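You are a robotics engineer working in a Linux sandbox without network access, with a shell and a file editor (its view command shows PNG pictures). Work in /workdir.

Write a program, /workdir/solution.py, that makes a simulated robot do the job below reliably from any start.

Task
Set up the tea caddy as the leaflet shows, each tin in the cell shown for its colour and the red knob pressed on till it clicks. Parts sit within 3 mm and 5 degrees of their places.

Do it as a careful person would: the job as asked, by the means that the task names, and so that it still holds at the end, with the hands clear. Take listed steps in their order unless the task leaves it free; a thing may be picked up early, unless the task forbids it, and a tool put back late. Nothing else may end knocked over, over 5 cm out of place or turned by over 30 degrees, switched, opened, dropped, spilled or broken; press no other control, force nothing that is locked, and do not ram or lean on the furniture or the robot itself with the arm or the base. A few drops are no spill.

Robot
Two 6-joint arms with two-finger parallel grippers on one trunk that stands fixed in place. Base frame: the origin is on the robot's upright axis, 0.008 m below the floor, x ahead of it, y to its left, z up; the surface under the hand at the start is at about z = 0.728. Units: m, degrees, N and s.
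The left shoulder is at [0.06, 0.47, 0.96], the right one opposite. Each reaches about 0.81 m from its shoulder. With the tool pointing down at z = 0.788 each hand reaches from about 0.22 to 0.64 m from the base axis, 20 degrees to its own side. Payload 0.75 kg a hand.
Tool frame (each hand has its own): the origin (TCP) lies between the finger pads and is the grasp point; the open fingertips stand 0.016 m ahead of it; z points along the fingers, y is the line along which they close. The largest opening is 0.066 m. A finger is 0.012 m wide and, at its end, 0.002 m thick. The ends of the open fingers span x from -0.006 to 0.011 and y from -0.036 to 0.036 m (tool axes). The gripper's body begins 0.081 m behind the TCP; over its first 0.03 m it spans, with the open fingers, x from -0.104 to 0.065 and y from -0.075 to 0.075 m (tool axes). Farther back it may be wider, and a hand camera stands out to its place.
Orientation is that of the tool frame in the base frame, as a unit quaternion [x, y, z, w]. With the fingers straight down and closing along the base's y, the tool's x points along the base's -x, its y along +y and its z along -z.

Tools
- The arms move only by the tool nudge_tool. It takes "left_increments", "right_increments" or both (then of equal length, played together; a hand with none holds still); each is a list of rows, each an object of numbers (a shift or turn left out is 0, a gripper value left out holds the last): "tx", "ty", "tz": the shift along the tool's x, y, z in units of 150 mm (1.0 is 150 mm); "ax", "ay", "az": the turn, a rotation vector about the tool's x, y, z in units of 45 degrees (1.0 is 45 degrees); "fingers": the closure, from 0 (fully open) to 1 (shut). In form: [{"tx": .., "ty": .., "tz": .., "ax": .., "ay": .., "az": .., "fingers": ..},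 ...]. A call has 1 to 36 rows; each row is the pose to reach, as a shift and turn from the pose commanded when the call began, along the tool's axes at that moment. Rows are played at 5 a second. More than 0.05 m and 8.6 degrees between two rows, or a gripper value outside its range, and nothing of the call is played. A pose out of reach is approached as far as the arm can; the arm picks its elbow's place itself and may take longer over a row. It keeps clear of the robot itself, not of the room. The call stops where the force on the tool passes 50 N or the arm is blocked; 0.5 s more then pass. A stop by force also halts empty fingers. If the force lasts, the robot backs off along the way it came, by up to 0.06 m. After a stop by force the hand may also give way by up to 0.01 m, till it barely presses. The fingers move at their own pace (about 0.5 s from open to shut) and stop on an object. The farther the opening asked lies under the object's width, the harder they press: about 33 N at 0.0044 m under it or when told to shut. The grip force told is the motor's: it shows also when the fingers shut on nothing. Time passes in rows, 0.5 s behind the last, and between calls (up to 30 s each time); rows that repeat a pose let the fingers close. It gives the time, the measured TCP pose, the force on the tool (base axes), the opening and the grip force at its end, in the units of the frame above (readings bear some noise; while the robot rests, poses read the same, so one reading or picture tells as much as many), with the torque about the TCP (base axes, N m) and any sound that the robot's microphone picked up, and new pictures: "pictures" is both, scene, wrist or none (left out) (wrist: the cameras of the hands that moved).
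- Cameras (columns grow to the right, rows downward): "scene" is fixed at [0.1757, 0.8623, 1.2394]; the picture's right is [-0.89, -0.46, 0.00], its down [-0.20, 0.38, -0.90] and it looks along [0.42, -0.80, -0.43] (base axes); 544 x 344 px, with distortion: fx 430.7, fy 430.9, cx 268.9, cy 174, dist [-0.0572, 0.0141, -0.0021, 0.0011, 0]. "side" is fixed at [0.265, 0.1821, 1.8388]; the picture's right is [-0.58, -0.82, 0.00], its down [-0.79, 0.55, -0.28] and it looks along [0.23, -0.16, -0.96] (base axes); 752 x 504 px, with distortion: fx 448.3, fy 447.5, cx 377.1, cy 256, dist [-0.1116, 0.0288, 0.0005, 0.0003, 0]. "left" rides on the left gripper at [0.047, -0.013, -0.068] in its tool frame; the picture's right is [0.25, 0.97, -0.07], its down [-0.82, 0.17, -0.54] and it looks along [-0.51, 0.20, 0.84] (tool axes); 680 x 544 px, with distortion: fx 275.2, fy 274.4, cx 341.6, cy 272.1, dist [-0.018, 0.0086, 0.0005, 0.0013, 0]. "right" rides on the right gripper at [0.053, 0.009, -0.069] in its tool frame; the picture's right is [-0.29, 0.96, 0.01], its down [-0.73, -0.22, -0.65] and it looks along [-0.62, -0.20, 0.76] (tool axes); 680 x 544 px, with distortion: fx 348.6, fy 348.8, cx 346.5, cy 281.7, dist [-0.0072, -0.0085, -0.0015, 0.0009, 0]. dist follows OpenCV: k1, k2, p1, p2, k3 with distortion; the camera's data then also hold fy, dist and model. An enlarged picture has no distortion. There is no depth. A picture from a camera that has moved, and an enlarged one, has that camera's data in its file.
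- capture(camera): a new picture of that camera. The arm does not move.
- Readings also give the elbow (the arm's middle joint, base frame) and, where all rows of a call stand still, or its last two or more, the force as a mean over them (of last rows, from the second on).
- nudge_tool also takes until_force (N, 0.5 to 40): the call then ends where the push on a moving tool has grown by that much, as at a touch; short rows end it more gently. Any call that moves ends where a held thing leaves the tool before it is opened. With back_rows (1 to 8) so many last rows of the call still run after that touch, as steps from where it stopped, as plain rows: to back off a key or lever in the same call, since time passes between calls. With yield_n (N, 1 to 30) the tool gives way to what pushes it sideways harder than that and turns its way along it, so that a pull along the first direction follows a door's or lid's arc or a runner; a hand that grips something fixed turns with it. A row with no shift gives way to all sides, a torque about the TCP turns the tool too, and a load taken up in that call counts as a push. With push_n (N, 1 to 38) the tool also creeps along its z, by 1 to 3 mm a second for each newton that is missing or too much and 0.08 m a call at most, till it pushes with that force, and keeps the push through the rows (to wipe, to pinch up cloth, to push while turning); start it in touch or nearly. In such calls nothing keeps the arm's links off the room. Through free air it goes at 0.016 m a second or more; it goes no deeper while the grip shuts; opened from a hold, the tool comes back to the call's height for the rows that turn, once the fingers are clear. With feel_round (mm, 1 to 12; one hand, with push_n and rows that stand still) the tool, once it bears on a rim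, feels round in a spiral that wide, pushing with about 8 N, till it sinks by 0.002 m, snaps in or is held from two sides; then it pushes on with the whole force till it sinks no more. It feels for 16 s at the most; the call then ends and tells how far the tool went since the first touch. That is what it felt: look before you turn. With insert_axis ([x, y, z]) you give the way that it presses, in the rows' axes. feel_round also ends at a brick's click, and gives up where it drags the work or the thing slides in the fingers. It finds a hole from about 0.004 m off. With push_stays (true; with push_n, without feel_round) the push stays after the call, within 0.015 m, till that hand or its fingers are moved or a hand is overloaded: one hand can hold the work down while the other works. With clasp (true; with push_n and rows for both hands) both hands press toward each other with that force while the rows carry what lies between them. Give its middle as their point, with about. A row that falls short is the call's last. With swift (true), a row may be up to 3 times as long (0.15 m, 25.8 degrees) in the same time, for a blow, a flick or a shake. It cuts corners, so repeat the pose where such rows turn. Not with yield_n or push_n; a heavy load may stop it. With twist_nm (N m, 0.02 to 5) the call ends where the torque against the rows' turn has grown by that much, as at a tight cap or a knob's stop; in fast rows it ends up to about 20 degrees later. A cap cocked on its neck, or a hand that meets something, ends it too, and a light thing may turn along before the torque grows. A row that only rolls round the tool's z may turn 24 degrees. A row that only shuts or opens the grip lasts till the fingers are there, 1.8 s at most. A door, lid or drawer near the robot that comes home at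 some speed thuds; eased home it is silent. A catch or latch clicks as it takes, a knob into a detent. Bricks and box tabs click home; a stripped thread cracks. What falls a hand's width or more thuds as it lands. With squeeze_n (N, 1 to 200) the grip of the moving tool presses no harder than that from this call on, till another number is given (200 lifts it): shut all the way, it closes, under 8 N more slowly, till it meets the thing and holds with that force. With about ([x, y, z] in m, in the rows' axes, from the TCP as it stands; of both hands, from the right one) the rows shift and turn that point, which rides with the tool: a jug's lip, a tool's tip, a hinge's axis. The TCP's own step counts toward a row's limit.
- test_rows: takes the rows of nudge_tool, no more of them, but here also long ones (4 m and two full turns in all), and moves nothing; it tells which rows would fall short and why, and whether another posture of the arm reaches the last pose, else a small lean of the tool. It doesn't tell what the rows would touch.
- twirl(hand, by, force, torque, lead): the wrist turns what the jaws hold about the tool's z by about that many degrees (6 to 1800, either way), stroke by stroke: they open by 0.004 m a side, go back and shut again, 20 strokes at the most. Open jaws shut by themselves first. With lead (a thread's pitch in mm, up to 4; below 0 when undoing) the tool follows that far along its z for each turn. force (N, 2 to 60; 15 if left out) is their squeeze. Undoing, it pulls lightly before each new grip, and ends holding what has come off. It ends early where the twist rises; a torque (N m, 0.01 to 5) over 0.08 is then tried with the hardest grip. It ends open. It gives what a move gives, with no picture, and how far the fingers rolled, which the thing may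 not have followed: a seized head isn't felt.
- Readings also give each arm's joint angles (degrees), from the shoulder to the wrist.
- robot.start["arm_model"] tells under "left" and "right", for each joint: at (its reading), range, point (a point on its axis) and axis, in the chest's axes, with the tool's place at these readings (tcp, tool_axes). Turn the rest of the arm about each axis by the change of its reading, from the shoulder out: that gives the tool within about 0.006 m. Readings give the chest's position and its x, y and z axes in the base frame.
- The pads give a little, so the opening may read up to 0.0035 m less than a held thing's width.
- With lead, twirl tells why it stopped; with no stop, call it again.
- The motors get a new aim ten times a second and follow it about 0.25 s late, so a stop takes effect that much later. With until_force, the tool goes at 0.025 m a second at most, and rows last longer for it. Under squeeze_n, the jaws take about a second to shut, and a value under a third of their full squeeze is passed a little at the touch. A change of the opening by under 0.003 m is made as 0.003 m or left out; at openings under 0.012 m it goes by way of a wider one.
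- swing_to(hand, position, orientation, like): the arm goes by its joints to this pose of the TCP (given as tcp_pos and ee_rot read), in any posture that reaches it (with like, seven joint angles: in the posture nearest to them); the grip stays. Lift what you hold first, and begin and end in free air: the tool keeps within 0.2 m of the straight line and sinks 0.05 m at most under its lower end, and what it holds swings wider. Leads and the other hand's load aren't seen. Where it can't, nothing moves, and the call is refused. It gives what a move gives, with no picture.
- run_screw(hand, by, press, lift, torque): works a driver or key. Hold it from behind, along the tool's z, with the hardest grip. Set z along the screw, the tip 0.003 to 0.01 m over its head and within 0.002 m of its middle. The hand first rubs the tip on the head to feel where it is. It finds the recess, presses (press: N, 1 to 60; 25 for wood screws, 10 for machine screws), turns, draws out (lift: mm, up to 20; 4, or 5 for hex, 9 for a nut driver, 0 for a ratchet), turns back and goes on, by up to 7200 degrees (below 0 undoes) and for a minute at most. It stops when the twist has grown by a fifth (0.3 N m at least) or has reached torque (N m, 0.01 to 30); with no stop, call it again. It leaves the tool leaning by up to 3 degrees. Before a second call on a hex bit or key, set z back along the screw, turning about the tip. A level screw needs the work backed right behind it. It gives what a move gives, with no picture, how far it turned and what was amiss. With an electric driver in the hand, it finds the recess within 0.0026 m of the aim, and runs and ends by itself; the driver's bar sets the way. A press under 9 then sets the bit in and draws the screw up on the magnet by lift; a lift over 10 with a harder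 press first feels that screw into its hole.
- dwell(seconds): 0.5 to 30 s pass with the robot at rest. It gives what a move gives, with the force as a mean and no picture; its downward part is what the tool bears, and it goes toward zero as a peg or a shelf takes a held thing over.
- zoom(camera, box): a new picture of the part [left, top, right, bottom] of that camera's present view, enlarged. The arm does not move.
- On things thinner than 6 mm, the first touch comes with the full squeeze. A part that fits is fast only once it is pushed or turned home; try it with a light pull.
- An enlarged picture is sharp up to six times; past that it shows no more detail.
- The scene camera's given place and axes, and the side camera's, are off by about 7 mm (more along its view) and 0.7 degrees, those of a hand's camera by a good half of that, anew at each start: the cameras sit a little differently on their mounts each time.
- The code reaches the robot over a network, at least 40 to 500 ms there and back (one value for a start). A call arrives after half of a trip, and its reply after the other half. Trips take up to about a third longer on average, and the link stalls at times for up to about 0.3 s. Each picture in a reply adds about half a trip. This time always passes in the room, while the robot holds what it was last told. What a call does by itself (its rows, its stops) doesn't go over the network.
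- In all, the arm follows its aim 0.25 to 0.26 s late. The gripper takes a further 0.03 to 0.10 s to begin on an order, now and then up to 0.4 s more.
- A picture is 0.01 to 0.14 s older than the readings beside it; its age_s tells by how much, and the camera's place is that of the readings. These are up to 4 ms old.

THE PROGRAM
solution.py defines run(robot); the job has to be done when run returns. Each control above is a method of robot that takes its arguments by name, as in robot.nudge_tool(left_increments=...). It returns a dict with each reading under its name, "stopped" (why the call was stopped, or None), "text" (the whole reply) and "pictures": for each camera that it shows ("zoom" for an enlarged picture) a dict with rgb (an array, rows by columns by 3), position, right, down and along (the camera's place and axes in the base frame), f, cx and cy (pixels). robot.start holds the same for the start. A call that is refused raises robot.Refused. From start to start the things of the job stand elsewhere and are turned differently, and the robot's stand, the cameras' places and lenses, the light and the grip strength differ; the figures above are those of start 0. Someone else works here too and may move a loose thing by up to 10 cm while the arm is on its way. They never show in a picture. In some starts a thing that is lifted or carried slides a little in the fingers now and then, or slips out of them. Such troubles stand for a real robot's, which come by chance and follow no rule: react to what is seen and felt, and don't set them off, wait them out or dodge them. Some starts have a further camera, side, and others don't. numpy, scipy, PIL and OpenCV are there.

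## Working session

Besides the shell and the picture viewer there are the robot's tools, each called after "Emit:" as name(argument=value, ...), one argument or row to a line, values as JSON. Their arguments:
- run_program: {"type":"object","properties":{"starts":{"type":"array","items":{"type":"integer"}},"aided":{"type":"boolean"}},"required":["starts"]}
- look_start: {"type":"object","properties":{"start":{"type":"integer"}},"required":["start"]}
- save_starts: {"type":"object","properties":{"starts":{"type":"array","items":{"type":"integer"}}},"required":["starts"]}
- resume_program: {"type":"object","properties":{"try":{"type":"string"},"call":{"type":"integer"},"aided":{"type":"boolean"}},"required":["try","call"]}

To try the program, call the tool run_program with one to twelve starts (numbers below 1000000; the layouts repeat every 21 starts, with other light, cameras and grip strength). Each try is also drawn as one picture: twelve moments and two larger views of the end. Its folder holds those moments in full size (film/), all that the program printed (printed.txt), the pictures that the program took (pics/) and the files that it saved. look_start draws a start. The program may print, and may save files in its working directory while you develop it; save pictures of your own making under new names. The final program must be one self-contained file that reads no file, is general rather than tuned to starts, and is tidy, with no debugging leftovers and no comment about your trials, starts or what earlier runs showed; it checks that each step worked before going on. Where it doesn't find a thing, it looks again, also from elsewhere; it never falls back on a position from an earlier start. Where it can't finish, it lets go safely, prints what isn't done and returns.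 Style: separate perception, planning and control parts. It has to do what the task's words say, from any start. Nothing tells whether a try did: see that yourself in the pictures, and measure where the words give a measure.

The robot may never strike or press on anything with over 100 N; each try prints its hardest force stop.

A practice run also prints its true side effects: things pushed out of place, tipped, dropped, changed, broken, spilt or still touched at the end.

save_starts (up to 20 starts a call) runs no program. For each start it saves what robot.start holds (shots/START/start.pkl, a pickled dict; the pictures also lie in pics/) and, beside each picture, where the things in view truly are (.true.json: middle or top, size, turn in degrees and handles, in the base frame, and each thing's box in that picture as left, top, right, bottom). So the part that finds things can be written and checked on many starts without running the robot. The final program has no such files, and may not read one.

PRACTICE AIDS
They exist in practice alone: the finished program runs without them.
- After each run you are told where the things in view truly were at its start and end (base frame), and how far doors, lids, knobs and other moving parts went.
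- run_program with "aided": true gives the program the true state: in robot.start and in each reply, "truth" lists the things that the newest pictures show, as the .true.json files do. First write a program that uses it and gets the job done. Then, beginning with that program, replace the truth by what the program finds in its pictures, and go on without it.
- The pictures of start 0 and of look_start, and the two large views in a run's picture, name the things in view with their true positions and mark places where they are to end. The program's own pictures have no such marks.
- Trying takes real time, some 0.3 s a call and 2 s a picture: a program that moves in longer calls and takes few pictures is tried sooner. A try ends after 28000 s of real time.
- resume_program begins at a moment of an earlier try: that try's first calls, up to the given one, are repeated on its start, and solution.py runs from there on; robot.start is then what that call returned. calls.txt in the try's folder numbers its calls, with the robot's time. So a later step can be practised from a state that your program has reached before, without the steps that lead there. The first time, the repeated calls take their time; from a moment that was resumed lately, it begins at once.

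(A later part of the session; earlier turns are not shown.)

```bash
cd /workdir && cat src/k_job.py
```

```text
# =============================================================================
# The job
# =============================================================================

ATTEMPTS = 10


class Job(Skills):
    def __init__(self, robot):
        super().__init__(robot)
        self.shots, self.surveyed, self.order, self.bench, self.rack_home = [], False, None, None, None

    # ---- getting to know the scene ----

    def survey(self):
        """Look over the table with both hands; each further survey adds pictures from other places."""
        world, again = self.world, len(self.shots) // (2 * len(SURVEY))
        aside = 0.05 * bool(again) * turn(Z * 2.1 * again) @ X
        for arm in self.arms:
            self.rig.reset_aim(arm)
        for arm in sorted(self.arms, key=lambda a: -a.tool.p[2]):
            self.retire(arm)
        for arm in self.arms:
            for eye, target, roll, width in SURVEY:
                self.look_from(arm, eye + aside / 2, target + 2 * aside[:2], roll, width * MM)
                self.shots.append(self.eyes.shot(arm))
            self.retire(arm)
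        shots = self.shots[-4 * len(SURVEY):]
        if world.caddy.lost:
            for arm in self.arms:
                calibrate_mount(arm.chain, [shot for shot in shots if shot.limb.chain is arm.chain])
            calibrate_arms([arm.chain for arm in self.arms], shots, world)
        for arm in self.arms:
            arm.place()
        readings = [order for order in (read_leaflet(shot.view, world) for shot in shots) if order]
        self.order = max(readings, key=readings.count, default=self.order)
        find_lost(Search([shot.view for shot in shots], world), world)
        if world.missing or not self.order:
            raise Trouble(f"the {world.missing[0].name if world.missing else 'leaflet'} isn't found")
        self.shots, self.surveyed = [], True

    # ---- keeping the caddy within reach ----

    def clear_bench(self):
        """Stand aside the tins and the knob where they would be too close to the caddy."""
        ghost = self.world.caddy.copy_at(self.bench)
        for _ in range(6):
            near = [b for b in self.world.small if ghost.distance(b.outside(b.shape.skin)).min() < 45 * MM]
            if near and not self.right.held:
                self.park(plan_access(self.planner, self.right, near[0], self.users_of(near[0]), [ghost]))

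    def users_of(self, part):
        """The hands that have to reach a parked part."""
        return list({self.hand_for(part), self.left}) if part is self.world.knob else [self.hand_for(part)]

    def bring_caddy(self):
        """Both hands have to reach all of the caddy from above; bring it near, and back if it gets moved."""
        caddy = self.world.caddy
        for _ in range(4):
            if self.bench is not None and np.all(np.abs(difference(self.bench, caddy.T)) < spreads(20, 9)):
                return
            self.bench = work_place(self.planner, caddy)
            self.clear_bench()
            free = [arm for arm in self.arms if not arm.held]
            plan = len(free) == 2 and plan_carry(self.planner, caddy, self.bench)
            if plan:
                self.carry(caddy, *plan)
            elif len(free) == 2:
                move = plan_drawing_near(self.planner, caddy)
                self.slide(move.arm, caddy, move.poses[-1])
            else:
                self.slide(free[0], caddy, self.bench)

    # ---- dividers, card and tins ----

    def align(self, arm, focus, optional=()):
        """Measure where the held part and the caddy are, with both cameras."""
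        self.check_hold(arm)
        views = self.eyes.views(arm) + self.eyes.views(self.rig.other(arm), focus)
        self.track_held(arm, views, {self.world.caddy: PUSHED}, optional)

    def post_watcher(self, move, focus):
        """Put the other hand's camera on the focus points, out of the way of the move and across its own camera's view."""
        hand = self.planner.ghost(move.arm, move.poses[-1] @ move.grip, move.target.width)
        if not self.watch(self.rig.other(move.arm), focus, crowd=move.arm.bodies + hand.bodies, ignore=[move.part],
                          along=hand.tool.T[:3, 1]):
            raise Trouble(f"no place from which to watch the {move.part.name}")

    def leave_seated(self, move, seat, spread):
        """Let go, back off and return how far the part sits from its seat, in the seat's axes."""
        arm, part, caddy = move.arm, move.part, self.world.caddy
        self.check_hold(arm)
        self.let_go(arm, move.target.width, caddy)
        part.local = seat
        self.move_by(arm, 45 * MM * Z)
        views = self.eyes.views(arm) + self.eyes.views(self.rig.other(arm), part.outside(part.shape.vertices))
        self.eyes.track(views, {caddy: PUSHED, part: spread})
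        return difference(seat, part.local)

    def insert(self, arm, seat, depth, foot, focus):
        """Guide the held plate's foot into grooves whose mouths lie `depth` above its seat."""
        plate, caddy, rig = arm.held, self.world.caddy, self.rig

        def goal(rise):
            return caddy.T @ shift(rise * Z) @ seat @ inverse(plate.local)

        self.align(arm, focus)
        for slack in np.linspace(3, 5, 4) * MM:
            rig.settle(arm, goal(depth + 7 * MM), 2.5 * MM, apply(plate.local, foot))
            self.align(arm, focus)
            rig.settle(arm, goal(depth + 2.5 * MM), 1.1 * MM, apply(plate.local, foot))
            if rig.feed(arm, goal(-0.5 * MM), -Z, plate.local[:3, 3]) < slack:
                rig.relax(arm)
                self.align(arm, focus, [plate])
                if rig.feed(arm, goal(slack - MM), -Z, plate.local[:3, 3]) < slack:
                    return
        raise Trouble(f"the {plate.name} doesn't go in")

    def plan_plate(self, plate, target):
        """A move for a divider or the card; first the rack is drawn near, or a fallen one is passed from hand to hand."""
        arm, rack = self.hand_for(plate), self.world.rack
        move = plan_move(self.planner, arm, plate, target, 10)
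        if move is None and plate.parent is rack and plate.upright:
            self.rack_home = rack.T if self.rack_home is None else self.rack_home
            self.slide(arm, rack, nearer_rack(self.planner, arm, rack, plate, target))
        move = move or plan_move(self.planner, arm, plate, target)
        if move is None:
            if not arm.held:
                self.pick(plan_lift(self.planner, arm, plate))
            move = plan_exchange(self.planner, arm, self.rig.other(arm), target)
            self.travel(arm, move.poses[0] @ inverse(plate.local))
            self.check_hold(arm)
            self.track_held(arm, self.eyes.views(arm), {})
            self.take_over(move.arm, move.grip, move.source)
        return move

    def slot_in(self, plate, seat):
        """Lower a divider or the card into its grooves."""
        caddy = self.world.caddy
        foot = np.outer((-1, 0, 1), X) * plate.shape.vertices[:, 0].max() * plate.scale

        def seated():
            return plate.parent is caddy and plate.upright and any(
                np.abs(apply(plate.local, foot) - apply(T, foot)).max() < 2.8 * MM for T in spun(seat, 2))

        if seated():
            return
        depth = RIM * MM * caddy.scale - seat[2, 3]
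        hover = ((POST_TOP if plate.shape is LONG else RIM) * caddy.scale + 12) * MM
        move = self.plan_plate(plate, Station(twins(plate, caddy.T @ seat), hover * Z, thickness_of(plate) + 8 * MM))
        seat = inverse(caddy.T) @ move.poses[-1]
        focus = apply(move.poses[-1], np.vstack([foot + (depth + rise * MM) * Z for rise in (3, 25)]))
        self.fetch(move)
        self.post_watcher(move, focus)
        self.insert(move.arm, seat, depth, foot, focus)
        if apply(twist(self.leave_seated(move, seat, SEATED)), foot)[:, 2].max() > 2.5 * MM:
            raise Trouble(f"the {plate.name} isn't down")

    def return_rack(self):
        rack = self.world.rack
        if self.rack_home is not None and norm(rack.p - self.rack_home[:3, 3]) > 25 * MM:
            self.slide(self.left, rack, self.rack_home)

    def plan_small(self, arm, part, target):
        """A move for a tin or the knob; things are first stood elsewhere if that gives a better grip."""
        for bound in (20,) * 4 if part.parent else (4, 8, 12, 20, 20):
            move = plan_move(self.planner, arm, part, target, bound)
            if move:
                return move
            giver = self.hand_for(part)
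            self.park(giver is not arm and plan_handover(self.planner, giver, arm, part, target)
                      or plan_access(self.planner, giver, part, self.users_of(part)))
        raise Trouble(f"no grip for the {part.name}")

    def off_middle(self, tin, cell):
        return norm(tin.local[:3, 3] - cell[:3, 3]) if tin.parent is self.world.caddy and tin.upright else np.inf

    def stand_in(self, tin, cell):
        """Stand a tin in its cell, and take it up again while it stands too far from the middle."""
        for within in (1.5, 1.7, 1.9, 2.1, 2.3):
            if self.off_middle(tin, cell) > within * MM:
                self.lower_tin(tin, cell)
        if self.off_middle(tin, cell) > 2.6 * MM:
            raise Trouble(f"the {tin.name} stands off the middle of its cell")

    def lower_tin(self, tin, cell):
        arm, caddy, rig = self.hand_for(tin), self.world.caddy, self.rig
        inside = self.off_middle(tin, cell) < 15 * MM
        target = Station(spun(caddy.T @ cell), (TIN_HEIGHT * tin.scale + 20) * MM * Z, thickness_of(tin) + 8 * MM)
        move = self.plan_small(arm, tin, target)
        seat = inverse(caddy.T) @ move.poses[-1]
        focus = apply(move.poses[-1], corners((-18, -18, 55), (18, 18, TIN_HEIGHT)) * MM * tin.scale)

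        def goal(rise):
            return shift(rise * Z) @ caddy.T @ seat @ inverse(tin.local)

        (self.pick if inside else self.fetch)(move)
        self.post_watcher(move, focus)
        if not inside:
            self.align(arm, focus)
            for rise in (target.way_out[2] - 5 * MM, RIM * MM):
                rig.settle(arm, goal(rise), 2.5 * MM, tin.local[:3, 3])
        rig.settle(arm, goal(7 * MM), 2.5 * MM, tin.local[:3, 3])
        self.align(arm, focus, [tin])
        for within in np.geomspace(0.8, 2, 9) * MM:
            rig.follow({arm: arm.line(goal(2 * MM))})
            if norm(difference(shift(2 * MM * Z) @ caddy.T @ seat, tin.T)[:3] * (1, 1, 0.5)) < within:
                break
        self.leave_seated(move, seat, IN_CELL)

    def check_tins(self, limits):
        """Measure all the tins, since later work may have shifted one; each round has its limit (mm)."""
        caddy, tins = self.world.caddy, [self.world.tins[colour] for colour in self.order]
        cells = dict(zip(tins, self.world.seats(TIN)))
        for tin in sorted(tins, key=lambda tin: not self.holder_of(tin)):
            if self.off_middle(tin, cells[tin]) > 15 * MM:
                self.stand_in(tin, cells[tin])
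        for limit in limits:
            lids = np.array([tin.at(0, 0, TIN_HEIGHT + 2) for tin in tins])
            for arm in self.arms:
                self.watch(arm, lids, 0.26, 50, self.rig.other(arm).bodies)
            self.eyes.track(self.eyes.views(self.left, lids) + self.eyes.views(self.right, lids),
                            {caddy: PUSHED, **dict.fromkeys(tins, 0.5 * IN_CELL)}, tins)
            shifted = [tin for tin in tins if self.off_middle(tin, cells[tin]) > limit * MM]
            for tin in shifted:
                self.stand_in(tin, cells[tin])
            if not shifted:
                return

    # ---- the handle ----

    def lead_through(self, move, face):
        """Lead the rod through the post whose near face lies at this x of the caddy.

        The caddy slides away when the rod catches, so each stretch is checked by eye.
        """
        arm, rod, caddy, rig = move.arm, move.part, self.world.caddy, self.rig
        seat, tip = inverse(caddy.T) @ move.poses[-1], ROD_LENGTH * MM * rod.scale * Z
        depth, shoulder = face * MM * caddy.scale - apply(seat, tip)[0], (ROD_STUB + 3) * MM * rod.scale
        focus = caddy.outside(corners((face + 3, -10, HOLE - 10), (face + 40, 10, HOLE + 10)) * MM)

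        def to_go():
            return (inverse(caddy.T) @ rod.T - seat)[0, 3]

        def goal(back):
            aside = min(catches // 2, 1.5) * MM * turn(X * 2.4 * catches) @ Z * (back > depth - shoulder - 10 * MM)
            return caddy.T @ shift(back * X + aside) @ seat @ inverse(rod.local)

        self.post_watcher(move, focus)
        self.align(arm, focus)
        for catches in range(8):
            if to_go() > depth:
                rig.settle(arm, goal(depth + 7 * MM), 2.5 * MM, apply(rod.local, tip))
                self.align(arm, focus)
            rig.settle(arm, goal(min(to_go() + 5 * MM, depth + 2.5 * MM)), 1.1 * MM, apply(rod.local, tip))
            aimed = to_go()
            while to_go() < aimed + 3.5 * MM:
                if to_go() < 3 * MM:
                    return
                aimed = depth - shoulder - 5 * MM if to_go() > depth - shoulder else to_go() - 60 * MM
                aimed = aimed if aimed > 6 * MM else -0.5 * MM
                rig.feed(arm, goal(aimed), -caddy.T[:3, 0], apply(rod.local, tip))
                rig.relax(arm)
                self.align(arm, focus, [rod])
        raise Trouble("the rod doesn't go in")

    def plan_rod(self):
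        """The two hands' moves with the rod; a fallen one is first drawn clear, and a badly held one laid down."""
        rod = self.world.rod
        for _ in range(4):
            moves = plan_threading(self.planner, self.world.caddy, rod)
            if moves:
                return moves
            if self.right.held:
                self.lay_down(self.right)
            elif self.world.rod_to_go is None:
                move = plan_drawing_clear(self.planner, rod)
                self.slide(move.arm, rod, move.poses[-1])
        raise Trouble("no grip for the rod")

    def thread_rod(self):
        """The right hand leads the rod through its post; the left takes it over and leads it through the other."""
        world, caddy, rod, left, right = self.world, self.world.caddy, self.world.rod, self.left, self.right
        if rod.parent is caddy and world.rod_to_go is not None and world.rod_to_go < 5:
            return
        if not left.held:
            first, second = self.plan_rod()
            if first:
                (self.fetch if world.rod_to_go is None else self.pick)(first)
                right.exit = unit(first.target.way_out), (first.poses[-1] @ first.grip)[:3, 3] + first.target.way_out
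                self.lead_through(first, LENGTH + POST)
            rod.local = rod.local @ pose(turn(Z * yaw_of(inverse(rod.T) @ second.poses[-1])))
            above = Station([rod.T], -45 * MM * (rod.T @ second.grip)[:3, 2], second.target.width)
            if right.held:
                self.take_over(left, second.grip, above)
            else:
                self.reach_for(left, rod, second.grip, above, LYING_ROUND)
                self.take(left, rod, second.grip)
                left.exit = None
        move = plan_rod_home(self.planner, caddy, rod)
        seat = inverse(caddy.T) @ move.poses[-1]
        self.lead_through(move, -LENGTH)
        self.leave_seated(move, seat, THREADED)

    def touch(self, arm, part, z, facing):
        """Bring the fingertips close to the end face of the rod or the knob."""
        move, rod = plan_touch(self.planner, arm, part, z, facing), self.world.rod
        grip = inverse(part.T) @ move.poses[0] @ move.grip
        self.hover(arm, part.T @ grip, move.source.way_out, OPENING)
        self.eyes.track(self.eyes.views(arm), {self.world.caddy: PUSHED, rod: THREADED}, [rod])
        self.rig.grip({arm: move.source.width})
        self.rig.settle(arm, shift(0.1 * move.source.way_out) @ part.T @ grip, 1.5 * MM)
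        return grip

    def slip_on(self, on_stub):
        """Feel lightly for the stub with the knob's bore; on_stub gives the tool's pose at a distance from home."""
        left, knob, rod, axis = self.left, self.world.knob, self.world.rod, self.world.rod.T[:3, 2]
        for misses in range(7):
            self.check_hold(left)
            self.track_held(left, self.eyes.views(left), {self.world.caddy: PUSHED, rod: THREADED}, [rod, knob], 0.3)
            aside = shift(min(misses // 2, 2) * MM * turn(axis * 2.4 * misses) @ Z)
            self.rig.settle(left, aside @ on_stub(15 * MM), 0.9 * MM, knob.local[:3, 3])
            if self.rig.feed(left, aside @ on_stub(4 * MM), -axis, knob.local[:3, 3], force=2.0, stride=4 * MM) < 3 * MM:
                return
            self.move_by(left, 14 * MM * axis)
        raise Trouble("the knob doesn't go onto the rod")

    def squeeze_handle(self, goals):
        """Press knob and rod together ever harder, until the knob clicks."""
        rig, axis = self.rig, self.world.rod.T[:3, 2]
        joints = {arm: arm.line(goal)[-1] for arm, goal in goals.items()}
        try:
            for force in (0, 2, *range(4, 29, 3)):
                rig.ease({arm: arm.pressing_aim(-force * arm.chain.side * axis, q=q) for arm, q in joints.items()})
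                if rig.clicks or rig.reply["left_force"] @ axis > 33:
                    break
        finally:
            rig.relax(*self.arms)

    def fit_knob(self):
        """The left hand presses the knob on while the right one backs the rod's head."""
        rig, left, right = self.rig, self.left, self.right
        caddy, knob, rod = self.world.caddy, self.world.knob, self.world.rod
        seat = shift((ROD_LENGTH - ROD_STUB) * MM * rod.scale * Z)

        def home():
            """The rod's pose when its head lies against the post."""
            return rod.T @ shift(difference(rod.local, rod_seat(caddy))[2] * Z)

        def on_stub(back):
            return home() @ shift(back * Z) @ seat @ inverse(knob.local)

        if knob.parent is not rod:
            target = Station(spun(home() @ seat), 50 * MM * rod.T[:3, 2], thickness_of(knob) + 16 * MM, crowd=pressing_room())
            move = self.plan_small(left, knob, target)
            seat = inverse(home()) @ move.poses[-1]
            focus = apply(move.poses[-1], corners((-14, -14, 2), (14, 14, 50)) * MM)
            self.fetch(move)
            self.post_watcher(move, focus)
            self.align(left, focus)
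            rig.settle(left, on_stub(32 * MM), 2 * MM, knob.local[:3, 3])
            self.align(left, focus)
            backing = self.touch(right, rod, 0, -1)
            rig.feed(right, home() @ shift(-MM * Z) @ backing, rod.T[:3, 2], force=1.5)
            rig.clicks = 0
            self.slip_on(on_stub)
            self.squeeze_handle({left: on_stub(3 * MM), right: home() @ backing})
            self.let_go(left, target.width, rod)
            knob.local = seat
        elif not rig.clicks:
            backing, pressing = self.touch(right, rod, 0, -1), self.touch(left, knob, KNOB_HEIGHT, 1)
            self.squeeze_handle({left: home() @ knob.local @ pressing, right: home() @ backing})
        for arm in self.arms:
            self.withdraw(arm)
        if not rig.clicks:
            self.eyes.track(self.eyes.views(left), {caddy: PUSHED, knob: THREADED})
            raise Trouble("the knob hasn't clicked")

    def clear_hands(self):
        for arm in self.arms:
            self.retire(arm)

    # ---- the order of the work, and what to do about trouble ----

    def steps(self):
        """The steps in the leaflet's order: a description, the action and the part that it needs."""
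        world = self.world
        shorts = sorted(world.shorts, key=lambda plate: norm(plate.p - self.left.chain.shoulder))
        plates = zip([*shorts, world.long, world.card], [*world.seats(SHORT), *world.seats(LONG), *world.seats(CARD)])
        tins = zip([world.tins[colour] for colour in self.order], world.seats(TIN))
        return [*((f"slot in the {plate.name}", partial(self.slot_in, plate, seat), plate) for plate, seat in plates),
                ("put the rack back", self.return_rack, None),
                *((f"stand the {tin.name} in its cell", partial(self.stand_in, tin, seat), tin) for tin, seat in tins),
                ("centre the tins", partial(self.check_tins, (2.1, 2.3, 2.5)), None),
                ("thread the rod", self.thread_rod, world.rod), ("press on the knob", self.fit_knob, world.knob),
                ("check the tins", partial(self.check_tins, (2.9,)), None), ("take the hands away", self.clear_hands, None)]

    def prepare(self, part):
        """Before work on a part, the hands hold nothing else, nor by a grip that keeps failing, and the caddy is near."""
        for arm in self.arms:
            failing = self.planner.variety and part.shape in (TIN, KNOB)
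            if arm.held and (arm.held is not part or failing or (part is self.world.knob and arm is self.right)):
                self.park(plan_access(self.planner, arm, arm.held, self.users_of(arm.held)))
        if self.world.knob.parent is not self.world.rod and (part is self.world.knob or self.world.rod_to_go is None):
            self.bring_caddy()

    def recover(self, trouble, part):
        """Back out of the work and find out how things stand now."""
        for arm in sorted(self.arms, key=lambda arm: bool(arm.held)):
            if arm.held:
                with contextlib.suppress(Unseen):
                    self.check_hold(arm)
            self.withdraw(arm)
        if not self.surveyed:
            return
        body = next(iter(self.world.missing), trouble.body if isinstance(trouble, Unseen) else part)
        holder = self.holder_of(body)
        if body and not holder:
            self.review(body)
        elif holder and isinstance(trouble, Unseen):
            self.eyes.find_in_hand(holder, self.eyes.views(self.left) + self.eyes.views(self.right), self.in_hand(holder))

    def attempt(self, action, part=None):
        troubles = []
        while len(troubles) < ATTEMPTS:
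            repeats = sum(str(trouble) == str(troubles[-1]) for trouble in troubles[:-1])
            self.planner.variety = min(repeats, 3)
            try:
                if troubles:
                    self.recover(troubles[-1], part)
                if part:
                    self.prepare(part)
                return action()
            except Trouble as trouble:
                troubles.append(trouble)
                print(f"Trouble: {trouble}.")
        raise troubles[-1]

    def lay_down(self, arm):
        """Lower what the hand holds onto a free part of the table, and let go."""
        part, width = arm.held, min(arm.width + 20 * MM, OPENING)
        self.withdraw(arm)
        if arm is not self.left or part is not self.world.rod:
            low = part.outside(part.shape.vertices)[:, 2].min()
            for spot in free_spots(self.planner, part, [arm]):
                goal = shift(spot[:3, 3] - (*part.outside(part.shape.centre)[:2], low)) @ arm.tool.T
                if arm.chain.strain(goal) < 1 and self.planner.route(arm, shift(45 * MM * Z) @ goal):
                    self.hover(arm, goal, 45 * MM * Z)
                    self.rig.feed(arm, goal, -Z, force=2.0)
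                    break
        self.let_go(arm, width)

    def give_up(self):
        for arm in self.arms:
            with contextlib.suppress(Trouble):
                if arm.held:
                    self.lay_down(arm)
                self.retire(arm)

    def work(self):
        steps = [("find the parts and set up the caddy", self.survey, None)]
        try:
            self.attempt(self.survey)
            steps = self.steps()
            while steps:
                self.attempt(*steps[0][1:])
                steps.pop(0)
            print("The caddy is set up, and the knob has clicked.")
        except Trouble as trouble:
            self.give_up()
            print(f"Stopped because {trouble}. Not done: {', '.join(name for name, _, _ in steps)}.")


def run(robot):
    Job(robot).work()
```

```bash
cd /workdir && cat src/j_skills.py src/i_control.py
```

```text
# =============================================================================
# Skills: looking, taking and leaving, each checked as it goes
# =============================================================================

# How far things may be off from where they are thought to be.
STANDING = spreads((3, 3, 1), (0.3, 0.3, 1))
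STANDING_ROUND = spreads((3, 3, 1), (0.3, 0.3, 0))
LYING_ROUND = spreads(3, (1, 1, 0))
SLOTTED = spreads((2.5, 1.5, 1.5), (1.5, 0.5, 1))
IN_HAND = spreads((2, 0.4, 2), (1.2, 2.5, 1))
SEATED = spreads((0.8, 0.6, 2.5), (0.5, 1.5, 0.4))
IN_CELL = spreads((2, 2, 0.5), (0.2, 0.2, 0))
THREADED = spreads((0.4, 0.4, 3), (0.08, 0.08, 0))
PUSHED = spreads((2, 2, 0.2), (0.02, 0.02, 0.8))


def resting_spread(part):
    if isinstance(part.shape, Turned):
        return STANDING_ROUND if part.upright else LYING_ROUND
    return STANDING if part.parent is None else SLOTTED


class Skills:
    def __init__(self, robot):
        self.rig, self.world = Rig(robot), World()
        self.left, self.right = self.arms = self.rig.arms
        self.eyes = Eyes(robot, self.world, self.arms)
        self.planner = Planner(self.world, self.arms)

    # ---- moving about ----

    def move_by(self, arm, way):
        self.rig.follow({arm: arm.line(shift(way) @ arm.tool.T, 8 * MM)})

    def withdraw(self, arm):
        """Leave the work by the way that the hand came in."""
        if arm.exit:
            (direction, point), arm.exit = arm.exit, None
            distance = (point - arm.tool.p) @ direction
            while distance > 3 * MM and arm.chain.strain(shift(distance * direction) @ arm.tool.T) > 1.2:
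                distance -= 5 * MM
            if distance > 3 * MM:
                self.move_by(arm, distance * direction)

    def back_off(self, arm, distance):
        arm.exit = -arm.tool.T[:3, 2], apply(arm.tool.T, -distance * Z)
        self.withdraw(arm)

    def travel(self, arm, goal, width=None, make_way=True):
        self.withdraw(arm)
        path, other = self.planner.route(arm, goal, width), self.rig.other(arm)
        if path is None and make_way and not other.held:
            self.retire(other, make_way=False)
            path = self.planner.route(arm, goal, width)
        if path is None:
            raise Trouble(f"no free way for the {arm.name} hand")
        arm.trim = pose()
        self.rig.follow({arm: path}, None if width is None else {arm: width})

    def hover(self, arm, T, way_out, width=None):
        """Travel to where the straight way in to the tool pose T begins."""
        self.travel(arm, shift(way_out) @ T, width)
        arm.exit = unit(way_out), T[:3, 3] + way_out

    def look_from(self, arm, eye, target, roll=0, width=OPENING, make_way=True):
        """Aim the camera at a spot on the table; places are those for the left arm, mirrored for the right."""
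        mirror = np.array([1, arm.chain.side, 1])
        T = self.planner.gaze(arm.chain, mirror * eye, mirror * (*target, self.world.table), roll * arm.chain.side)
        self.travel(arm, T, width, make_way)

    def retire(self, arm, make_way=True):
        self.look_from(arm, (0.30, 0.36, 1.13), (0.42, 0.25), 0, None, make_way)

    # ---- keeping track of things ----

    def watch(self, arm, points, distance=0.24, elevation=35, crowd=(), ignore=(), along=None, away_from=()):
        """Put the arm's camera where it sees the points, and not near any of the places away_from."""
        poses = (T for T in self.planner.viewpoints(arm, points, distance, elevation, crowd, ignore, along)
                 if all(norm((T @ arm.chain.mount)[:3, 3] - eye) > 0.13 for eye in away_from))
        for T in itertools.islice(poses, 12):
            if self.planner.route(arm, T, OPENING) is not None:
                self.travel(arm, T, OPENING)
                return True
        return False

    def review(self, suspect):
        """Look at all that is near a thing's last place from several sides, and search for what has gone."""
        world, views = self.world, []
        spot = np.array([*suspect.middle[:2], world.table])
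        points = spot + corners((-0.05, -0.05, 0.09), (0.05, 0.05, 0.12))
        free = sorted((arm for arm in self.arms if not arm.held), key=lambda arm: norm(arm.chain.shoulder - spot))
        for reach, arm in zip((0.17, 0.3, 0.5), itertools.cycle(free)):
            if len(free) == 2:
                self.retire(self.rig.other(arm))
            for _ in range(3):
                if self.watch(arm, points, 0.3, 58, self.rig.other(arm).bodies, away_from=[view.camera.p for view in views]):
                    views.append(self.eyes.shot(arm).view)
            near = [b for b in world.known if b.parent is None and b is not world.rest and b.distance(spot[None])[0] < reach]
            for body in self.eyes.gone(views, near, update=True):
                world.lose(body)
            if suspect.parent and not world.missing:
                world.lose(suspect)
            if views and world.missing:
                find_lost(Search(views, world, spot, (reach, reach)), world)
            if views and not world.missing:
                return
        if world.missing:
            raise Unseen(world.missing[0])

    def holder_of(self, part):
        return next((arm for arm in self.arms if part and arm.held is part), None)

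    def hand_for(self, part):
        return self.holder_of(part) or min(self.arms, key=lambda arm: norm(part.middle - arm.chain.shoulder))

    def in_hand(self, arm):
        return spread_about(arm.held, arm.tool.T @ shift(PINCH), IN_HAND)

    def track_held(self, arm, views, others, optional=(), looseness=1.0):
        """Pictures tell the tilt of a tin or the knob only roughly, so only a clear swivel counts."""
        part, before = arm.held, arm.held.local
        self.eyes.track(views, {**others, part: looseness * self.in_hand(arm)}, optional)
        if part.shape in (TIN, KNOB) and norm(difference(before, part.local)[3:]) < 4.5 * DEG:
            top = part.shape.vertices[:, 2].max() * part.scale * Z
            part.local = shift(apply(part.local, top) - apply(before, top)) @ before

    def check_hold(self, arm):
        """The fingers' opening tells whether the part is between them."""
        part = arm.held
        if not arm.grips(thickness_of(part, inverse(part.local))):
            arm.held = None
            self.world.lose(part)
            raise Unseen(part)

    # ---- taking and leaving parts ----

    def size_up(self, arm, part, spread):
        """Look at a part from close by, and at its neighbours; return how far it is from where it was."""
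        small, before = self.world.small, part.middle
        doubtful = part in small and (part.shape is KNOB or not part.upright)
        views = self.eyes.views(arm, part.outside(part.shape.vertices) if doubtful else None)
        if doubtful and self.eyes.lies_otherwise(views, part):
            raise Trouble(f"the {part.name} lies another way round")
        self.eyes.track(views, {part: spread})
        for body in self.eyes.gone(views[:1], [b for b in small if b is not part and norm(b.p - part.p) < 0.2]):
            raise Unseen(body)
        return norm(part.middle - before)

    def reach_for(self, arm, part, grip, station, spread):
        """Bring the open fingers round the part, once it has been seen at rest."""
        self.hover(arm, part.T @ grip, station.way_out, station.width)
        for _ in range(5):
            moved = self.size_up(arm, part, spread)
            self.rig.settle(arm, shift(station.way_out) @ part.T @ grip, 3 * MM)
            if moved < 6 * MM:
                break
        self.rig.settle(arm, part.T @ grip, 2 * MM)
        self.eyes.track(self.eyes.views(arm), {part: 0.4 * spread}, least=0.2)
        self.rig.settle(arm, part.T @ grip, 1.2 * MM)

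    def take(self, arm, part, grip):
        self.rig.grip({arm: 0})
        if not arm.grips(thickness_of(part, grip)):
            self.let_go(arm, min(arm.width + 8 * MM, OPENING))
            raise Unseen(part)
        off = difference(pose(), inverse(arm.tool.T) @ part.T @ grip) * (1, 0, 1, 0, 1, 0)
        part.put(arm.tool.T @ twist(off) @ inverse(grip), arm.tool)
        arm.held = part

    def let_go(self, arm, width, onto=None):
        if arm.held:
            arm.held.put(arm.held.T, onto)
        arm.held = None
        self.rig.grip({arm: width})
        self.rig.reset_aim(arm, arm.aim)

    def take_over(self, taker, grip, station):
        """Take the part out of the other hand, which then backs off."""
        giver = self.rig.other(taker)
        self.reach_for(taker, giver.held, grip, station, self.in_hand(giver))
        self.take(taker, giver.held, grip)
        giver.held = taker.exit = None
        self.let_go(giver, min(giver.width + 20 * MM, OPENING))
        self.back_off(giver, 45 * MM)

    def pick(self, move):
        arm, part = move.arm, move.part
        if arm.held is not part:
            part.put(move.poses[0], part.parent)
            self.reach_for(arm, part, move.grip, move.source, resting_spread(part))
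            self.take(arm, part, move.grip)

    def fetch(self, move):
        """Take the part, unless it is in the hand, and hold it where its way in begins."""
        arm = move.arm
        self.pick(move)
        self.withdraw(arm)
        self.check_hold(arm)
        self.hover(arm, move.poses[-1] @ inverse(move.part.local), move.target.way_out)
        self.check_hold(arm)

    def park(self, move):
        """Put a tin or the knob on a free spot."""
        arm, part = move.arm, move.part
        self.fetch(move)
        self.track_held(arm, self.eyes.views(arm), {}, [part])
        goal = move.poses[-1] @ inverse(part.local)
        self.rig.settle(arm, shift(6 * MM * Z) @ goal, 3 * MM)
        self.rig.feed(arm, shift(-2 * MM * Z) @ goal, -Z, force=2.0)
        self.rig.relax(arm)
        self.let_go(arm, move.target.width)
        part.put(shift((part.p - move.poses[-1][:3, 3]) * (1, 1, 0)) @ move.poses[-1])
        self.withdraw(arm)
        self.eyes.track(self.eyes.views(arm), {part: resting_spread(part)})

    def slide(self, arm, body, goal):
        """Draw the rack, the caddy or the rod over the table."""
        move, start, middle = plan_slide(self.planner, arm, body, goal), body.T, body.middle
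        if move is None:
            raise Trouble(f"no grip on the {body.name}")
        self.pick(move)
        try:
            self.rig.play({arm: arm.aims_for(arm.line(goal @ inverse(body.local), 3 * MM))})
        finally:
            self.rig.relax(arm)
            self.let_go(arm, move.target.width)
            body.put(pose(turn(Z * yaw_of(body.T @ inverse(start))), (*body.middle[:2], middle[2])) @ shift(-middle) @ start)
        self.withdraw(arm)
        self.eyes.track(self.eyes.views(arm), {body: 2 * resting_spread(body)})

    def carry(self, caddy, way, grips):
        """Both hands take the caddy by its posts."""
        rig = self.rig
        for arm, (grip, station, _) in grips.items():
            self.reach_for(arm, caddy, grip, station, STANDING)
        rig.grip({arm: 0 for arm in self.arms})
        holds = {arm: inverse(caddy.T) @ arm.tool.T for arm in self.arms}

        def held():
            return [arm for arm, (_, _, thickness) in grips.items() if arm.grips(thickness)]

        try:
            for leg in (way[:1], way[:1], way[1:6], way[6:], [shift((caddy.p[2] + 8 * MM - way[-1][2, 3]) * Z) @ way[-1]]):
                if len(held()) < 2:
                    raise Unseen(caddy)
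                poses = [T for A, B in zip([caddy.T, *leg], leg) for T in steps_between(A, B, 14 * MM)]
                rig.follow({arm: [arm.chain.readings_for(T @ hold @ inverse(arm.trim)) for T in poses]
                            for arm, hold in holds.items()})
                caddy.put(leg[-1])
        finally:
            caddy.put(shift((self.world.table - caddy.p[2]) * Z) @ caddy.T)
            for arm in self.arms:
                arm.forget_leads()
            if held():
                rig.play({arm: arm.aims_for(arm.line(shift(-2 * MM * Z) @ caddy.T @ holds[arm], 3 * MM)) for arm in held()})
            for arm, (_, station, _) in grips.items():
                self.let_go(arm, station.width)
                self.back_off(arm, 55 * MM)
        self.eyes.track(self.eyes.views(self.left) + self.eyes.views(self.right), {caddy: STANDING})


# =============================================================================
# Control: moving soft joints that have friction
# =============================================================================

FRICTION = np.array([0.24, 0.6, 0.36, 0.12, 0.04, 0.25]) * DEG   # how far a joint trails its aim
DROOP = np.array([0, 2.3, 1.7, 0, 0, 0]) * DEG                   # per metre of the weight's lever
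FINEST = np.array([0.05, 0.07, 0.1, 0.1, 0, 0.15]) * DEG         # smaller corrections are left out
STIFFNESS = np.array([43, 265, 227, 78, 37, 10.4])                # N m per radian
LEARNING = np.array([0.5, 0.6, 0.5, 0.3, 0.2, 0.3])
MOST_ROWS = 36


class Stopped(Trouble):
    """The robot ended a move early."""


def row_between(A, B):
    step = difference(A, B) / np.repeat([0.15, 45 * DEG], 3)
    return dict(zip(("tx", "ty", "tz", "ax", "ay", "az"), map(float, step)))


class Arm(Limb):
    """A limb with its motors' aim, and the leads of that aim at which each joint starts to move."""

    def __init__(self, name, start):
        chain = Chain(name, start)
        super().__init__(chain, chain.read(start), start[name + "_gripper_width"])
        self.name, self.held, self.exit = name, None, None
        self.aim, self.heading = self.neutral(self.q), np.zeros(6)
        self.forget_leads()

    def forget_leads(self):
        self.leads = {sign: sign * FRICTION for sign in (-1, 1)}

    def grips(self, thickness):
        return max(thickness - 5 * MM, 1.2 * MM) < self.width < thickness + 4 * MM

    def neutral(self, q):
        return q - DROOP * self.chain.levers(q)

    def slack_aim(self):
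        return self.neutral(self.q) + (self.leads[1] + self.leads[-1]) / 2

    def pressing_aim(self, force, point=PINCH, q=None):
        """The aim at which the tool, with the joints at q, presses with this force."""
        q = self.q if q is None else q
        bend = self.chain.jacobian(q + self.chain.error(q), point)[:3].T @ force / STIFFNESS
        slack = (self.leads[1] - self.leads[-1]) / 2
        return self.neutral(q) + self.leads[-1] + slack + bend + np.clip(2 * bend, -slack, slack)

    def adopt_trim(self):
        self.trim = inverse(self.chain.forward(self.q + self.chain.error(self.q))) @ self.tool.local

    def line(self, goal, step=6 * MM):
        """Joint readings along the straight way to the goal."""
        poses = [T @ inverse(self.trim) for T in steps_between(self.tool.T, goal, step)]
        if self.chain.strain(poses[-1]) > 1.25:
            raise Trouble(f"the {self.name} hand can't reach its place")
        return [self.chain.readings_for(T) for T in poses]

    def aims_for(self, path):
        """The motors' aims that draw the joints along a path of readings; the first takes up the slack."""
        aims, aim, resting = [], self.aim, self.q
        self.heading = np.zeros(6)
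        for q in path:
            moves = np.abs(q - resting) > FINEST
            lead = np.where(q > resting, self.leads[1], self.leads[-1])
            if not aims:
                aims.append(np.where(moves & ((q > resting) != (aim > self.neutral(resting) + lead)),
                                     self.neutral(resting) + lead, aim))
            self.heading = np.where(moves, np.sign(q - resting), self.heading)
            aim, resting = np.where(moves, self.neutral(q) + lead, aim), np.where(moves, q, resting)
            aims.append(aim)
        return aims

    def in_rows(self, aims):
        """The aims, with more between them where a step is too long for one row."""
        rows = []
        for a, b in zip([self.aim, *aims], aims):
            step = difference(self.chain.forward(a), self.chain.forward(b))
            rows += list(np.linspace(a, b, int(max(norm(step[:3]) / 0.046, norm(step[3:]) / (8 * DEG))) + 2)[1:])
        return rows

    def learn(self):
        """After a move through free air, correct the leads by those that the joints needed."""
        expected = np.where(self.heading > 0, self.leads[1], self.leads[-1])
        surprise = np.clip(self.aim - self.neutral(self.q) - expected, -DEG, DEG) * np.abs(self.heading) * LEARNING
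        for sign in (-1, 1):
            self.leads[sign] = self.leads[sign] + surprise * np.where(self.heading == sign, 1, [0.4] * 3 + [1] * 3)
        width = np.clip(self.leads[1] - self.leads[-1], FRICTION, 3.5 * FRICTION)
        middle = np.clip((self.leads[1] + self.leads[-1]) / 2, -2 * DEG, 2 * DEG)
        self.leads = {sign: middle + sign * width / 2 for sign in (-1, 1)}


class Rig:
    """Both arms, and all the calls that move them."""

    def __init__(self, robot):
        self.robot, self.reply, self.clicks = robot, robot.start, 0
        self.arms = self.left, self.right = [Arm(name, robot.start) for name in ("left", "right")]

    def other(self, arm):
        return self.right if arm is self.left else self.left

    def _call(self, control, **arguments):
        try:
            self.reply = reply = control(**arguments)
        except self.robot.Refused as refusal:
            raise Stopped(str(refusal)) from refusal
        self.clicks += any(sound in reply["text"] for sound in ("snap", "click"))
        for arm in self.arms:
            arm.q, arm.width = arm.chain.read(reply), reply[arm.name + "_gripper_width"]
            arm.place()

    def reset_aim(self, arm, aim=None):
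        """Give the arm an absolute aim, so that later rows count from a known pose."""
        aim = arm.slack_aim() if aim is None else aim
        T = arm.chain.forward(aim)
        try:
            self._call(self.robot.swing_to, hand=arm.name, position=T[:3, 3].tolist(),
                       orientation=Rotation.from_matrix(T[:3, :3]).as_quat().tolist(),
                       like=list(map(float, self.reply[arm.name + "_joint angles"])))
            arm.aim = aim
        except Stopped:
            arm.aim = arm.q   # where the robot leaves it after a stop or a release

    def play(self, aims, widths=None):
        """Send each arm's aims as rows, with the fingers' opening where one is given."""
        aims = {arm: arm.in_rows(path) for arm, path in aims.items()}
        count = max(map(len, aims.values()))
        for first in range(0, count, MOST_ROWS):
            rows, ends = {}, {}
            for arm, path in aims.items():
                part = [path[min(k, len(path) - 1)] for k in range(first, min(first + MOST_ROWS, count))]
                grip = {"fingers": float(np.clip(1 - widths[arm] / OPENING, 0, 1))} if arm in (widths or {}) else {}
                origin, ends[arm] = arm.chain.forward(arm.aim), part[-1]
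                rows[arm.name + "_increments"] = [{**row_between(origin, arm.chain.forward(q)), **grip} for q in part]
            self._call(self.robot.nudge_tool, **rows)
            for arm, aim in ends.items():
                arm.aim = aim
            why = self.reply["stopped"] or ("out of reach" in self.reply["text"] and "a pose was out of reach")
            if why:
                for arm in aims:
                    self.reset_aim(arm)
                raise Stopped(why)

    def follow(self, paths, widths=None):
        """Move through free air along paths of joint readings."""
        self.play({arm: arm.aims_for(path) for arm, path in paths.items()}, widths)
        for arm in paths:
            arm.learn()

    def settle(self, arm, goal, within=1.2 * MM, points=PINCH, step=6 * MM, tries=6):
        """Go straight to the goal, and correct until the given points of the tool are there."""
        for done in range(tries):
            miss = np.linalg.norm(apply(goal, points) - apply(arm.tool.T, points), axis=-1).max()
            if miss < within and norm(difference(goal, arm.tool.T)[3:]) < 0.8 * DEG:
                return
            if done >= 2 and miss > 9 * MM:
                arm.forget_leads()
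                self.relax(arm)
                raise Stopped(f"something is in the {arm.name} hand's way")
            self.follow({arm: arm.line(goal, step)})

    def feed(self, arm, goal, way, point=PINCH, force=3.0, stride=12 * MM):
        """Advance along `way` to the goal in growing steps, pressing with the force (N) on whatever blocks.

        Returns the distance that is left.
        """
        def miss():
            return apply(goal, point) - apply(arm.tool.T, point)

        step, stalls, aside = 4 * MM, 0, np.zeros(3)
        while miss() @ way > MM and stalls < 2:
            before = miss() @ way
            aimed = max(before - step, 0)
            self.play({arm: arm.aims_for(arm.line(shift(aside - aimed * way) @ goal, 5 * MM))})
            left = miss() @ way
            if left - aimed < min(2.5 * MM, max(0.6 * (before - aimed), MM)):
                step, stalls = min(1.5 * step, stride), 0
                aside = np.clip(aside + 0.35 * (miss() - left * way), -2 * MM, 2 * MM)
            else:
                self.play({arm: [arm.pressing_aim(force * (1 + stalls / 2) * way, point)] * 2})
                step, stalls = 3 * MM, stalls + 1 + (aimed == 0) if before - miss() @ way < 1.5 * MM else 0
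        return miss() @ way

    def grip(self, widths):
        self.play({arm: [arm.aim] * 2 for arm in widths}, widths)

    def relax(self, *arms):
        """Stop pressing: bring the aim back to where the joints stand."""
        self.ease({arm: arm.slack_aim() for arm in arms})

    def ease(self, aims):
        rows = int(max(np.abs(aim - arm.aim).max() for arm, aim in aims.items()) / DEG) + 2
        self.play({arm: list(np.linspace(arm.aim, aim, rows + 1)[1:]) for arm, aim in aims.items()})
```

```bash
cd /workdir && cat dev/mock.py dev/mockall.sh dev/live.py dev/ed.py
```

```text
import os,sys,time
os.makedirs('/tmp/mock'+sys.argv[1],exist_ok=True); os.chdir('/tmp/mock'+sys.argv[1])
import live; from hooks import *
Eyes.views=lambda *a,**k:[]; Eyes.track=lambda *a,**k:[]; Eyes.gone=Eyes.prefer=lambda *a,**k:[]; G.pics=False; sol.ATTEMPTS=1
class Mock:
    class Refused(Exception): pass
    def __init__(s,st):
        s.job=offline(st); s.start=s.job.rig.reply; s.t=0
        s.cmd={a.name:a.chain.forward(a.aim) for a in s.job.arms}; s.w={a.name:.066 for a in s.job.arms}; s.q={a.name:a.q for a in s.job.arms}
    def reply(s):
        r=dict(stopped=None,text='',time=s.t)
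        for a in s.job.arms:
            n=a.name; aim=a.chain.solve(s.cmd[n]); aim=aim+DROOP*a.chain.levers(aim); q=s.q[n]=np.clip(s.q[n],aim-FRICTION,aim+FRICTION); T=a.chain.forward(q)
            j=np.zeros(7); j[MOVING_JOINTS]=q*a.chain.signs/DEG
            r.update({n+'_joint angles':j,n+'_tcp_pos':T[:3,3],n+'_ee_rot':Rotation.from_matrix(T[:3,:3]).as_quat(),n+'_gripper_width':s.w[n],n+'_force':[0,0,0],n+'_wrist_torque':[0,0,0]})
        return r
    def dwell(s,seconds): return s.reply()
    def swing_to(s,hand,position,orientation,like): s.cmd[hand]=pose(Rotation.from_quat(orientation).as_matrix(),position); return s.reply()
    def nudge_tool(s,**k):
        for a in s.job.arms:
            rows=k.get(a.name+'_increments')
            if rows:
                Ts=[pose()]+[twist(np.array([r.get(c,0) for c in'tx ty tz ax ay az'.split()])*np.repeat([.15,45*DEG],3)) for r in rows]
                for A,B in zip(Ts,Ts[1:]): d=difference(A,B); assert norm(d[:3])<.05 and norm(d[3:])<8.6*DEG,d
                s.cmd[a.name]=s.cmd[a.name]@Ts[-1]; n=len(rows)
                if 'fingers' in rows[-1]:
                    p=apply(a.tool.T,PINCH)[None]; near=[b for b in s.job.world.things if b.distance(p)[0]<.002]
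                    s.w[a.name]=max([(1-rows[-1]['fingers'])*.066]+[(.01 if abs(a.tool.T[:3,1]@b.T[:3,0])>.5 else .044*b.scale) if b.shape is CADDY else thickness_of(b) for b in near[:1]])
        s.t+=n*.2+.8; return s.reply()
def sq(job,goals):
    ax=job.world.rod.T[:3,2]; job.rig.clicks=1
    for a,g in goals.items():
        q=a.line(g)[-1]; L=Limb(a.chain,a.pressing_aim(-22*a.chain.side*ax,q=q),a.width); print(a.name[0],'%.0f'%(Obstacles([job.world.trunk],0).gap(L.outer,.09)/MM),'lean %.0f'%(np.arccos(abs(g[:3,2]@ax))/DEG),end=' ')
Job.squeeze_handle=sq
for st in map(int,sys.argv[1:]):
    t=time.time(); m=Mock(st); print('##',st,end=' '); live.run(m); print(f'sim {m.t:.0f}s calls {G.n} cpu {time.time()-t:.0f}s',flush=True)
cd /workdir/dev; python3 mock.py 0 1 2 3 4 5 6 7 8 9 > /tmp/m1.txt 2>&1 & python3 mock.py 10 11 12 13 14 15 16 17 18 19 > /tmp/m2.txt 2>&1; wait; cat /tmp/m1.txt /tmp/m2.txt | sed -E 's/([a-z ]{4,6} [0-9]+ \[[^]]*\]; )*([a-z ]{4,6} [0-9]+) \[[^]]*\];/\2/'
from hooks import *
for n in ['survey','carry','slot_in','stand_in','park','slide','watch','thread_rod','fit_knob','touch','take','let_go','review','recover','check_tins','slip_on','lay_down','squeeze_handle','give_up']: announce(n)
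def where(e): return '<'.join(f.name for f in traceback.extract_tb(e.__traceback__)[::-1] if 'sol.py' in f.filename and f.name!='attempt')
_ca=sol.calibrate_arms
def ca(chains,shots,w): pickle.dump((shots,),open('shots.pkl','wb')); return _ca(chains,shots,w)
sol.calibrate_arms=ca
def pr(s):
    e=sys.exc_info()[1]; s=re.sub(r'stopped in row.*left the tool.*','DROP',s); s=f'{G.n} {s[:90]} '+(where(e)[:32] if e and s[0]=='T' else ''); log('PRINT',s); print(s.replace("isn't where it was expected","unseen").replace('Trouble: the','').replace('Trouble: ',''),end='| ')
sol.print=pr
def a_gone(eyes,r,c,views,bodies,update=False):
    if r or update: log('  gone',[b.name for b in r],'of',len(bodies))
    if r and G.pics and views: pickle.dump((views,bodies,eyes.world),open(f'gone_{G.n:04d}.pkl','wb')); mont([draw(x,bodies=eyes.world.known) for x in views],min(len(views),3),f'gone_{G.n:04d}.jpg')
wrapm(Eyes,'gone',a_gone)
wrapm(Search,'accept',lambda s,r,c,b:log('  found',b.name,v(b.p/MM),v(rotvec(b.T[:3,:3])/DEG)))
wrapm(Job,'leave_seated',lambda j,r,c,m,*a:log('SEATED',m.part.name,v(r/U)))
import os,json,re
CFG=json.load(open('/workdir/dev/plan.json')).get((re.findall(r'start(\d+)',os.getcwd()) or [''])[-1],{})
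_follow=Rig.follow
def follow(rig,paths,widths=None):
    st=[f.name for f in traceback.extract_stack()]
    for arm,path in paths.items():
        for d in CFG.get('drop',[]):
            if arm.held and d[0] in arm.held.name and d[1] in st:
                CFG['drop'].remove(d); _follow(rig,{arm:path[:max(1,int(len(path)*d[2]))]}); log('TESTDROP',d,v(arm.held.middle/MM))
                rig.grip({arm:min(arm.width+.012,.066)}); rig.grip({arm:0}); raise Stopped('TEST')
    _follow(rig,paths,widths)
Rig.follow=follow
def a_locate(s,r,c,b):
    if G.pics and G.n>40: pickle.dump((s.views,b,s.world,c),open(f'loc_{G.n:04d}.pkl','wb')); mont([draw(x,bodies=[b],scene=s.world.known) for x in s.views],3,f'loc_{G.n:04d}.jpg')
wrapm(Search,'locate',a_locate,lambda s,b:b.T)
def run(robot):
    P,job,step=begin(robot); mock=type(robot).__name__=='Mock'
    try:
        if step==0: job.attempt(job.survey)
        if step<=1: job.plan=[(n,getattr(a,'func',a).__name__,getattr(a,'args',()),p) for n,a,p in job.steps()]
        for k in range(max(step,1),len(job.plan)+1):
            if k not in CFG.get('steps',[k]): continue
            if not mock and k>step: job.rig._call(P.dwell,seconds=.5); checkpoint(job,k)
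            n,a,args,p=job.plan[k-1]; job.attempt(partial(getattr(job,a),*args),p)
        print('DONE',G.n,end=' ')
    except Trouble as e: print('GAVE UP',end=' '); job.give_up()
    except Exception as e: log(traceback.format_exc()); print('CRASH',traceback.format_exc()[-400:])
    if not mock: pickle.dump(job.world,open('world.pkl','wb'))
    if G.truth and not mock:
        try: judge(robot,job.world)
        except Exception as e: print('nojudge',repr(e)[:60])
def judge(robot,w):
    tr={}
    for c in robot.start['pictures']:
        for t in robot.capture(camera=c).get('truth',[]): tr[t['name']+str(t['centre'])]=t
    nm=lambda n:{'tea caddy':'caddy','tea menu card':'card','caddy handle':'rod','handle knob':'knob'}.get(n,NAMES.get(n.split()[0],'')+' tin' if 'tin' in n else n)
    B=[b for b in w.group(w.caddy) if any(nm(t['name'])==b.name for t in tr.values())]
    Q=np.array([min((np.array(t['centre']) for t in tr.values() if nm(t['name'])==b.name),key=lambda c:norm(c-b.middle)) for b in B])
    P=apply(inverse(w.caddy.T),[b.middle for b in B]); p,q=P-P.mean(0),Q-Q.mean(0)
    a=np.arctan2(np.cross(q,p)[:,2].sum(),(q*p)[:,:2].sum()); L=q@turn(Z*a).T; ref=[k for k,b in enumerate(B) if b.shape in(CADDY,SHORT,LONG)]
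    W=np.array([min((apply(T,b.shape.centre*b.scale) for T in w.seats(b.shape)),key=lambda c:norm(c-m),default=m) for b,m in zip(B,P)])
    L+=(W-L)[ref].mean(0); T=[k for k,b in enumerate(B) if b.shape is TIN]
    for k,b in enumerate(B): log('JUDGE',b.name,'true',v((L-W)[k]/MM),'belief',v((P-W)[k]/MM))
    e=np.linalg.norm((L-W)[:,:2],axis=1)/MM; print(f'JUDGE n={len(B)} worst {B[e.argmax()].name} {e.max():.1f}',end=' ')
    if T: print('tinbelief %.1f'%np.linalg.norm((L-P)[T,:2]/MM,axis=1).max())
import glob
def _f(f,a):
    f='/workdir/'+f
    if a not in open(f).read():
        c=[g for g in glob.glob('/workdir/src/*.py') if a in open(g).read()]
        if len(c)==1 and 'src/' in f: return c[0]
        print('!! NOT FOUND',f,repr(a[:70])); return None
    return f
def sub(f,a,b,n=1):
    f=_f(f,a)
    if f: s=open(f).read(); open(f,'w').write(s.replace(a,b) if n==0 else s.replace(a,b,n))
def cut(f,a,b,new=''):
    f=_f(f,a)
    if f:
        s=open(f).read(); i=s.index(a); j=len(s) if b is None else s.find(b,i)
        if j<0: print('!! END NOT FOUND',f,repr(b[:70])); open('/tmp/lost_edit.txt','w').write(new)
        else: open(f,'w').write(s[:i]+new+s[j:])
def app(f,s): open('/workdir/'+f,'a').write(s)
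```

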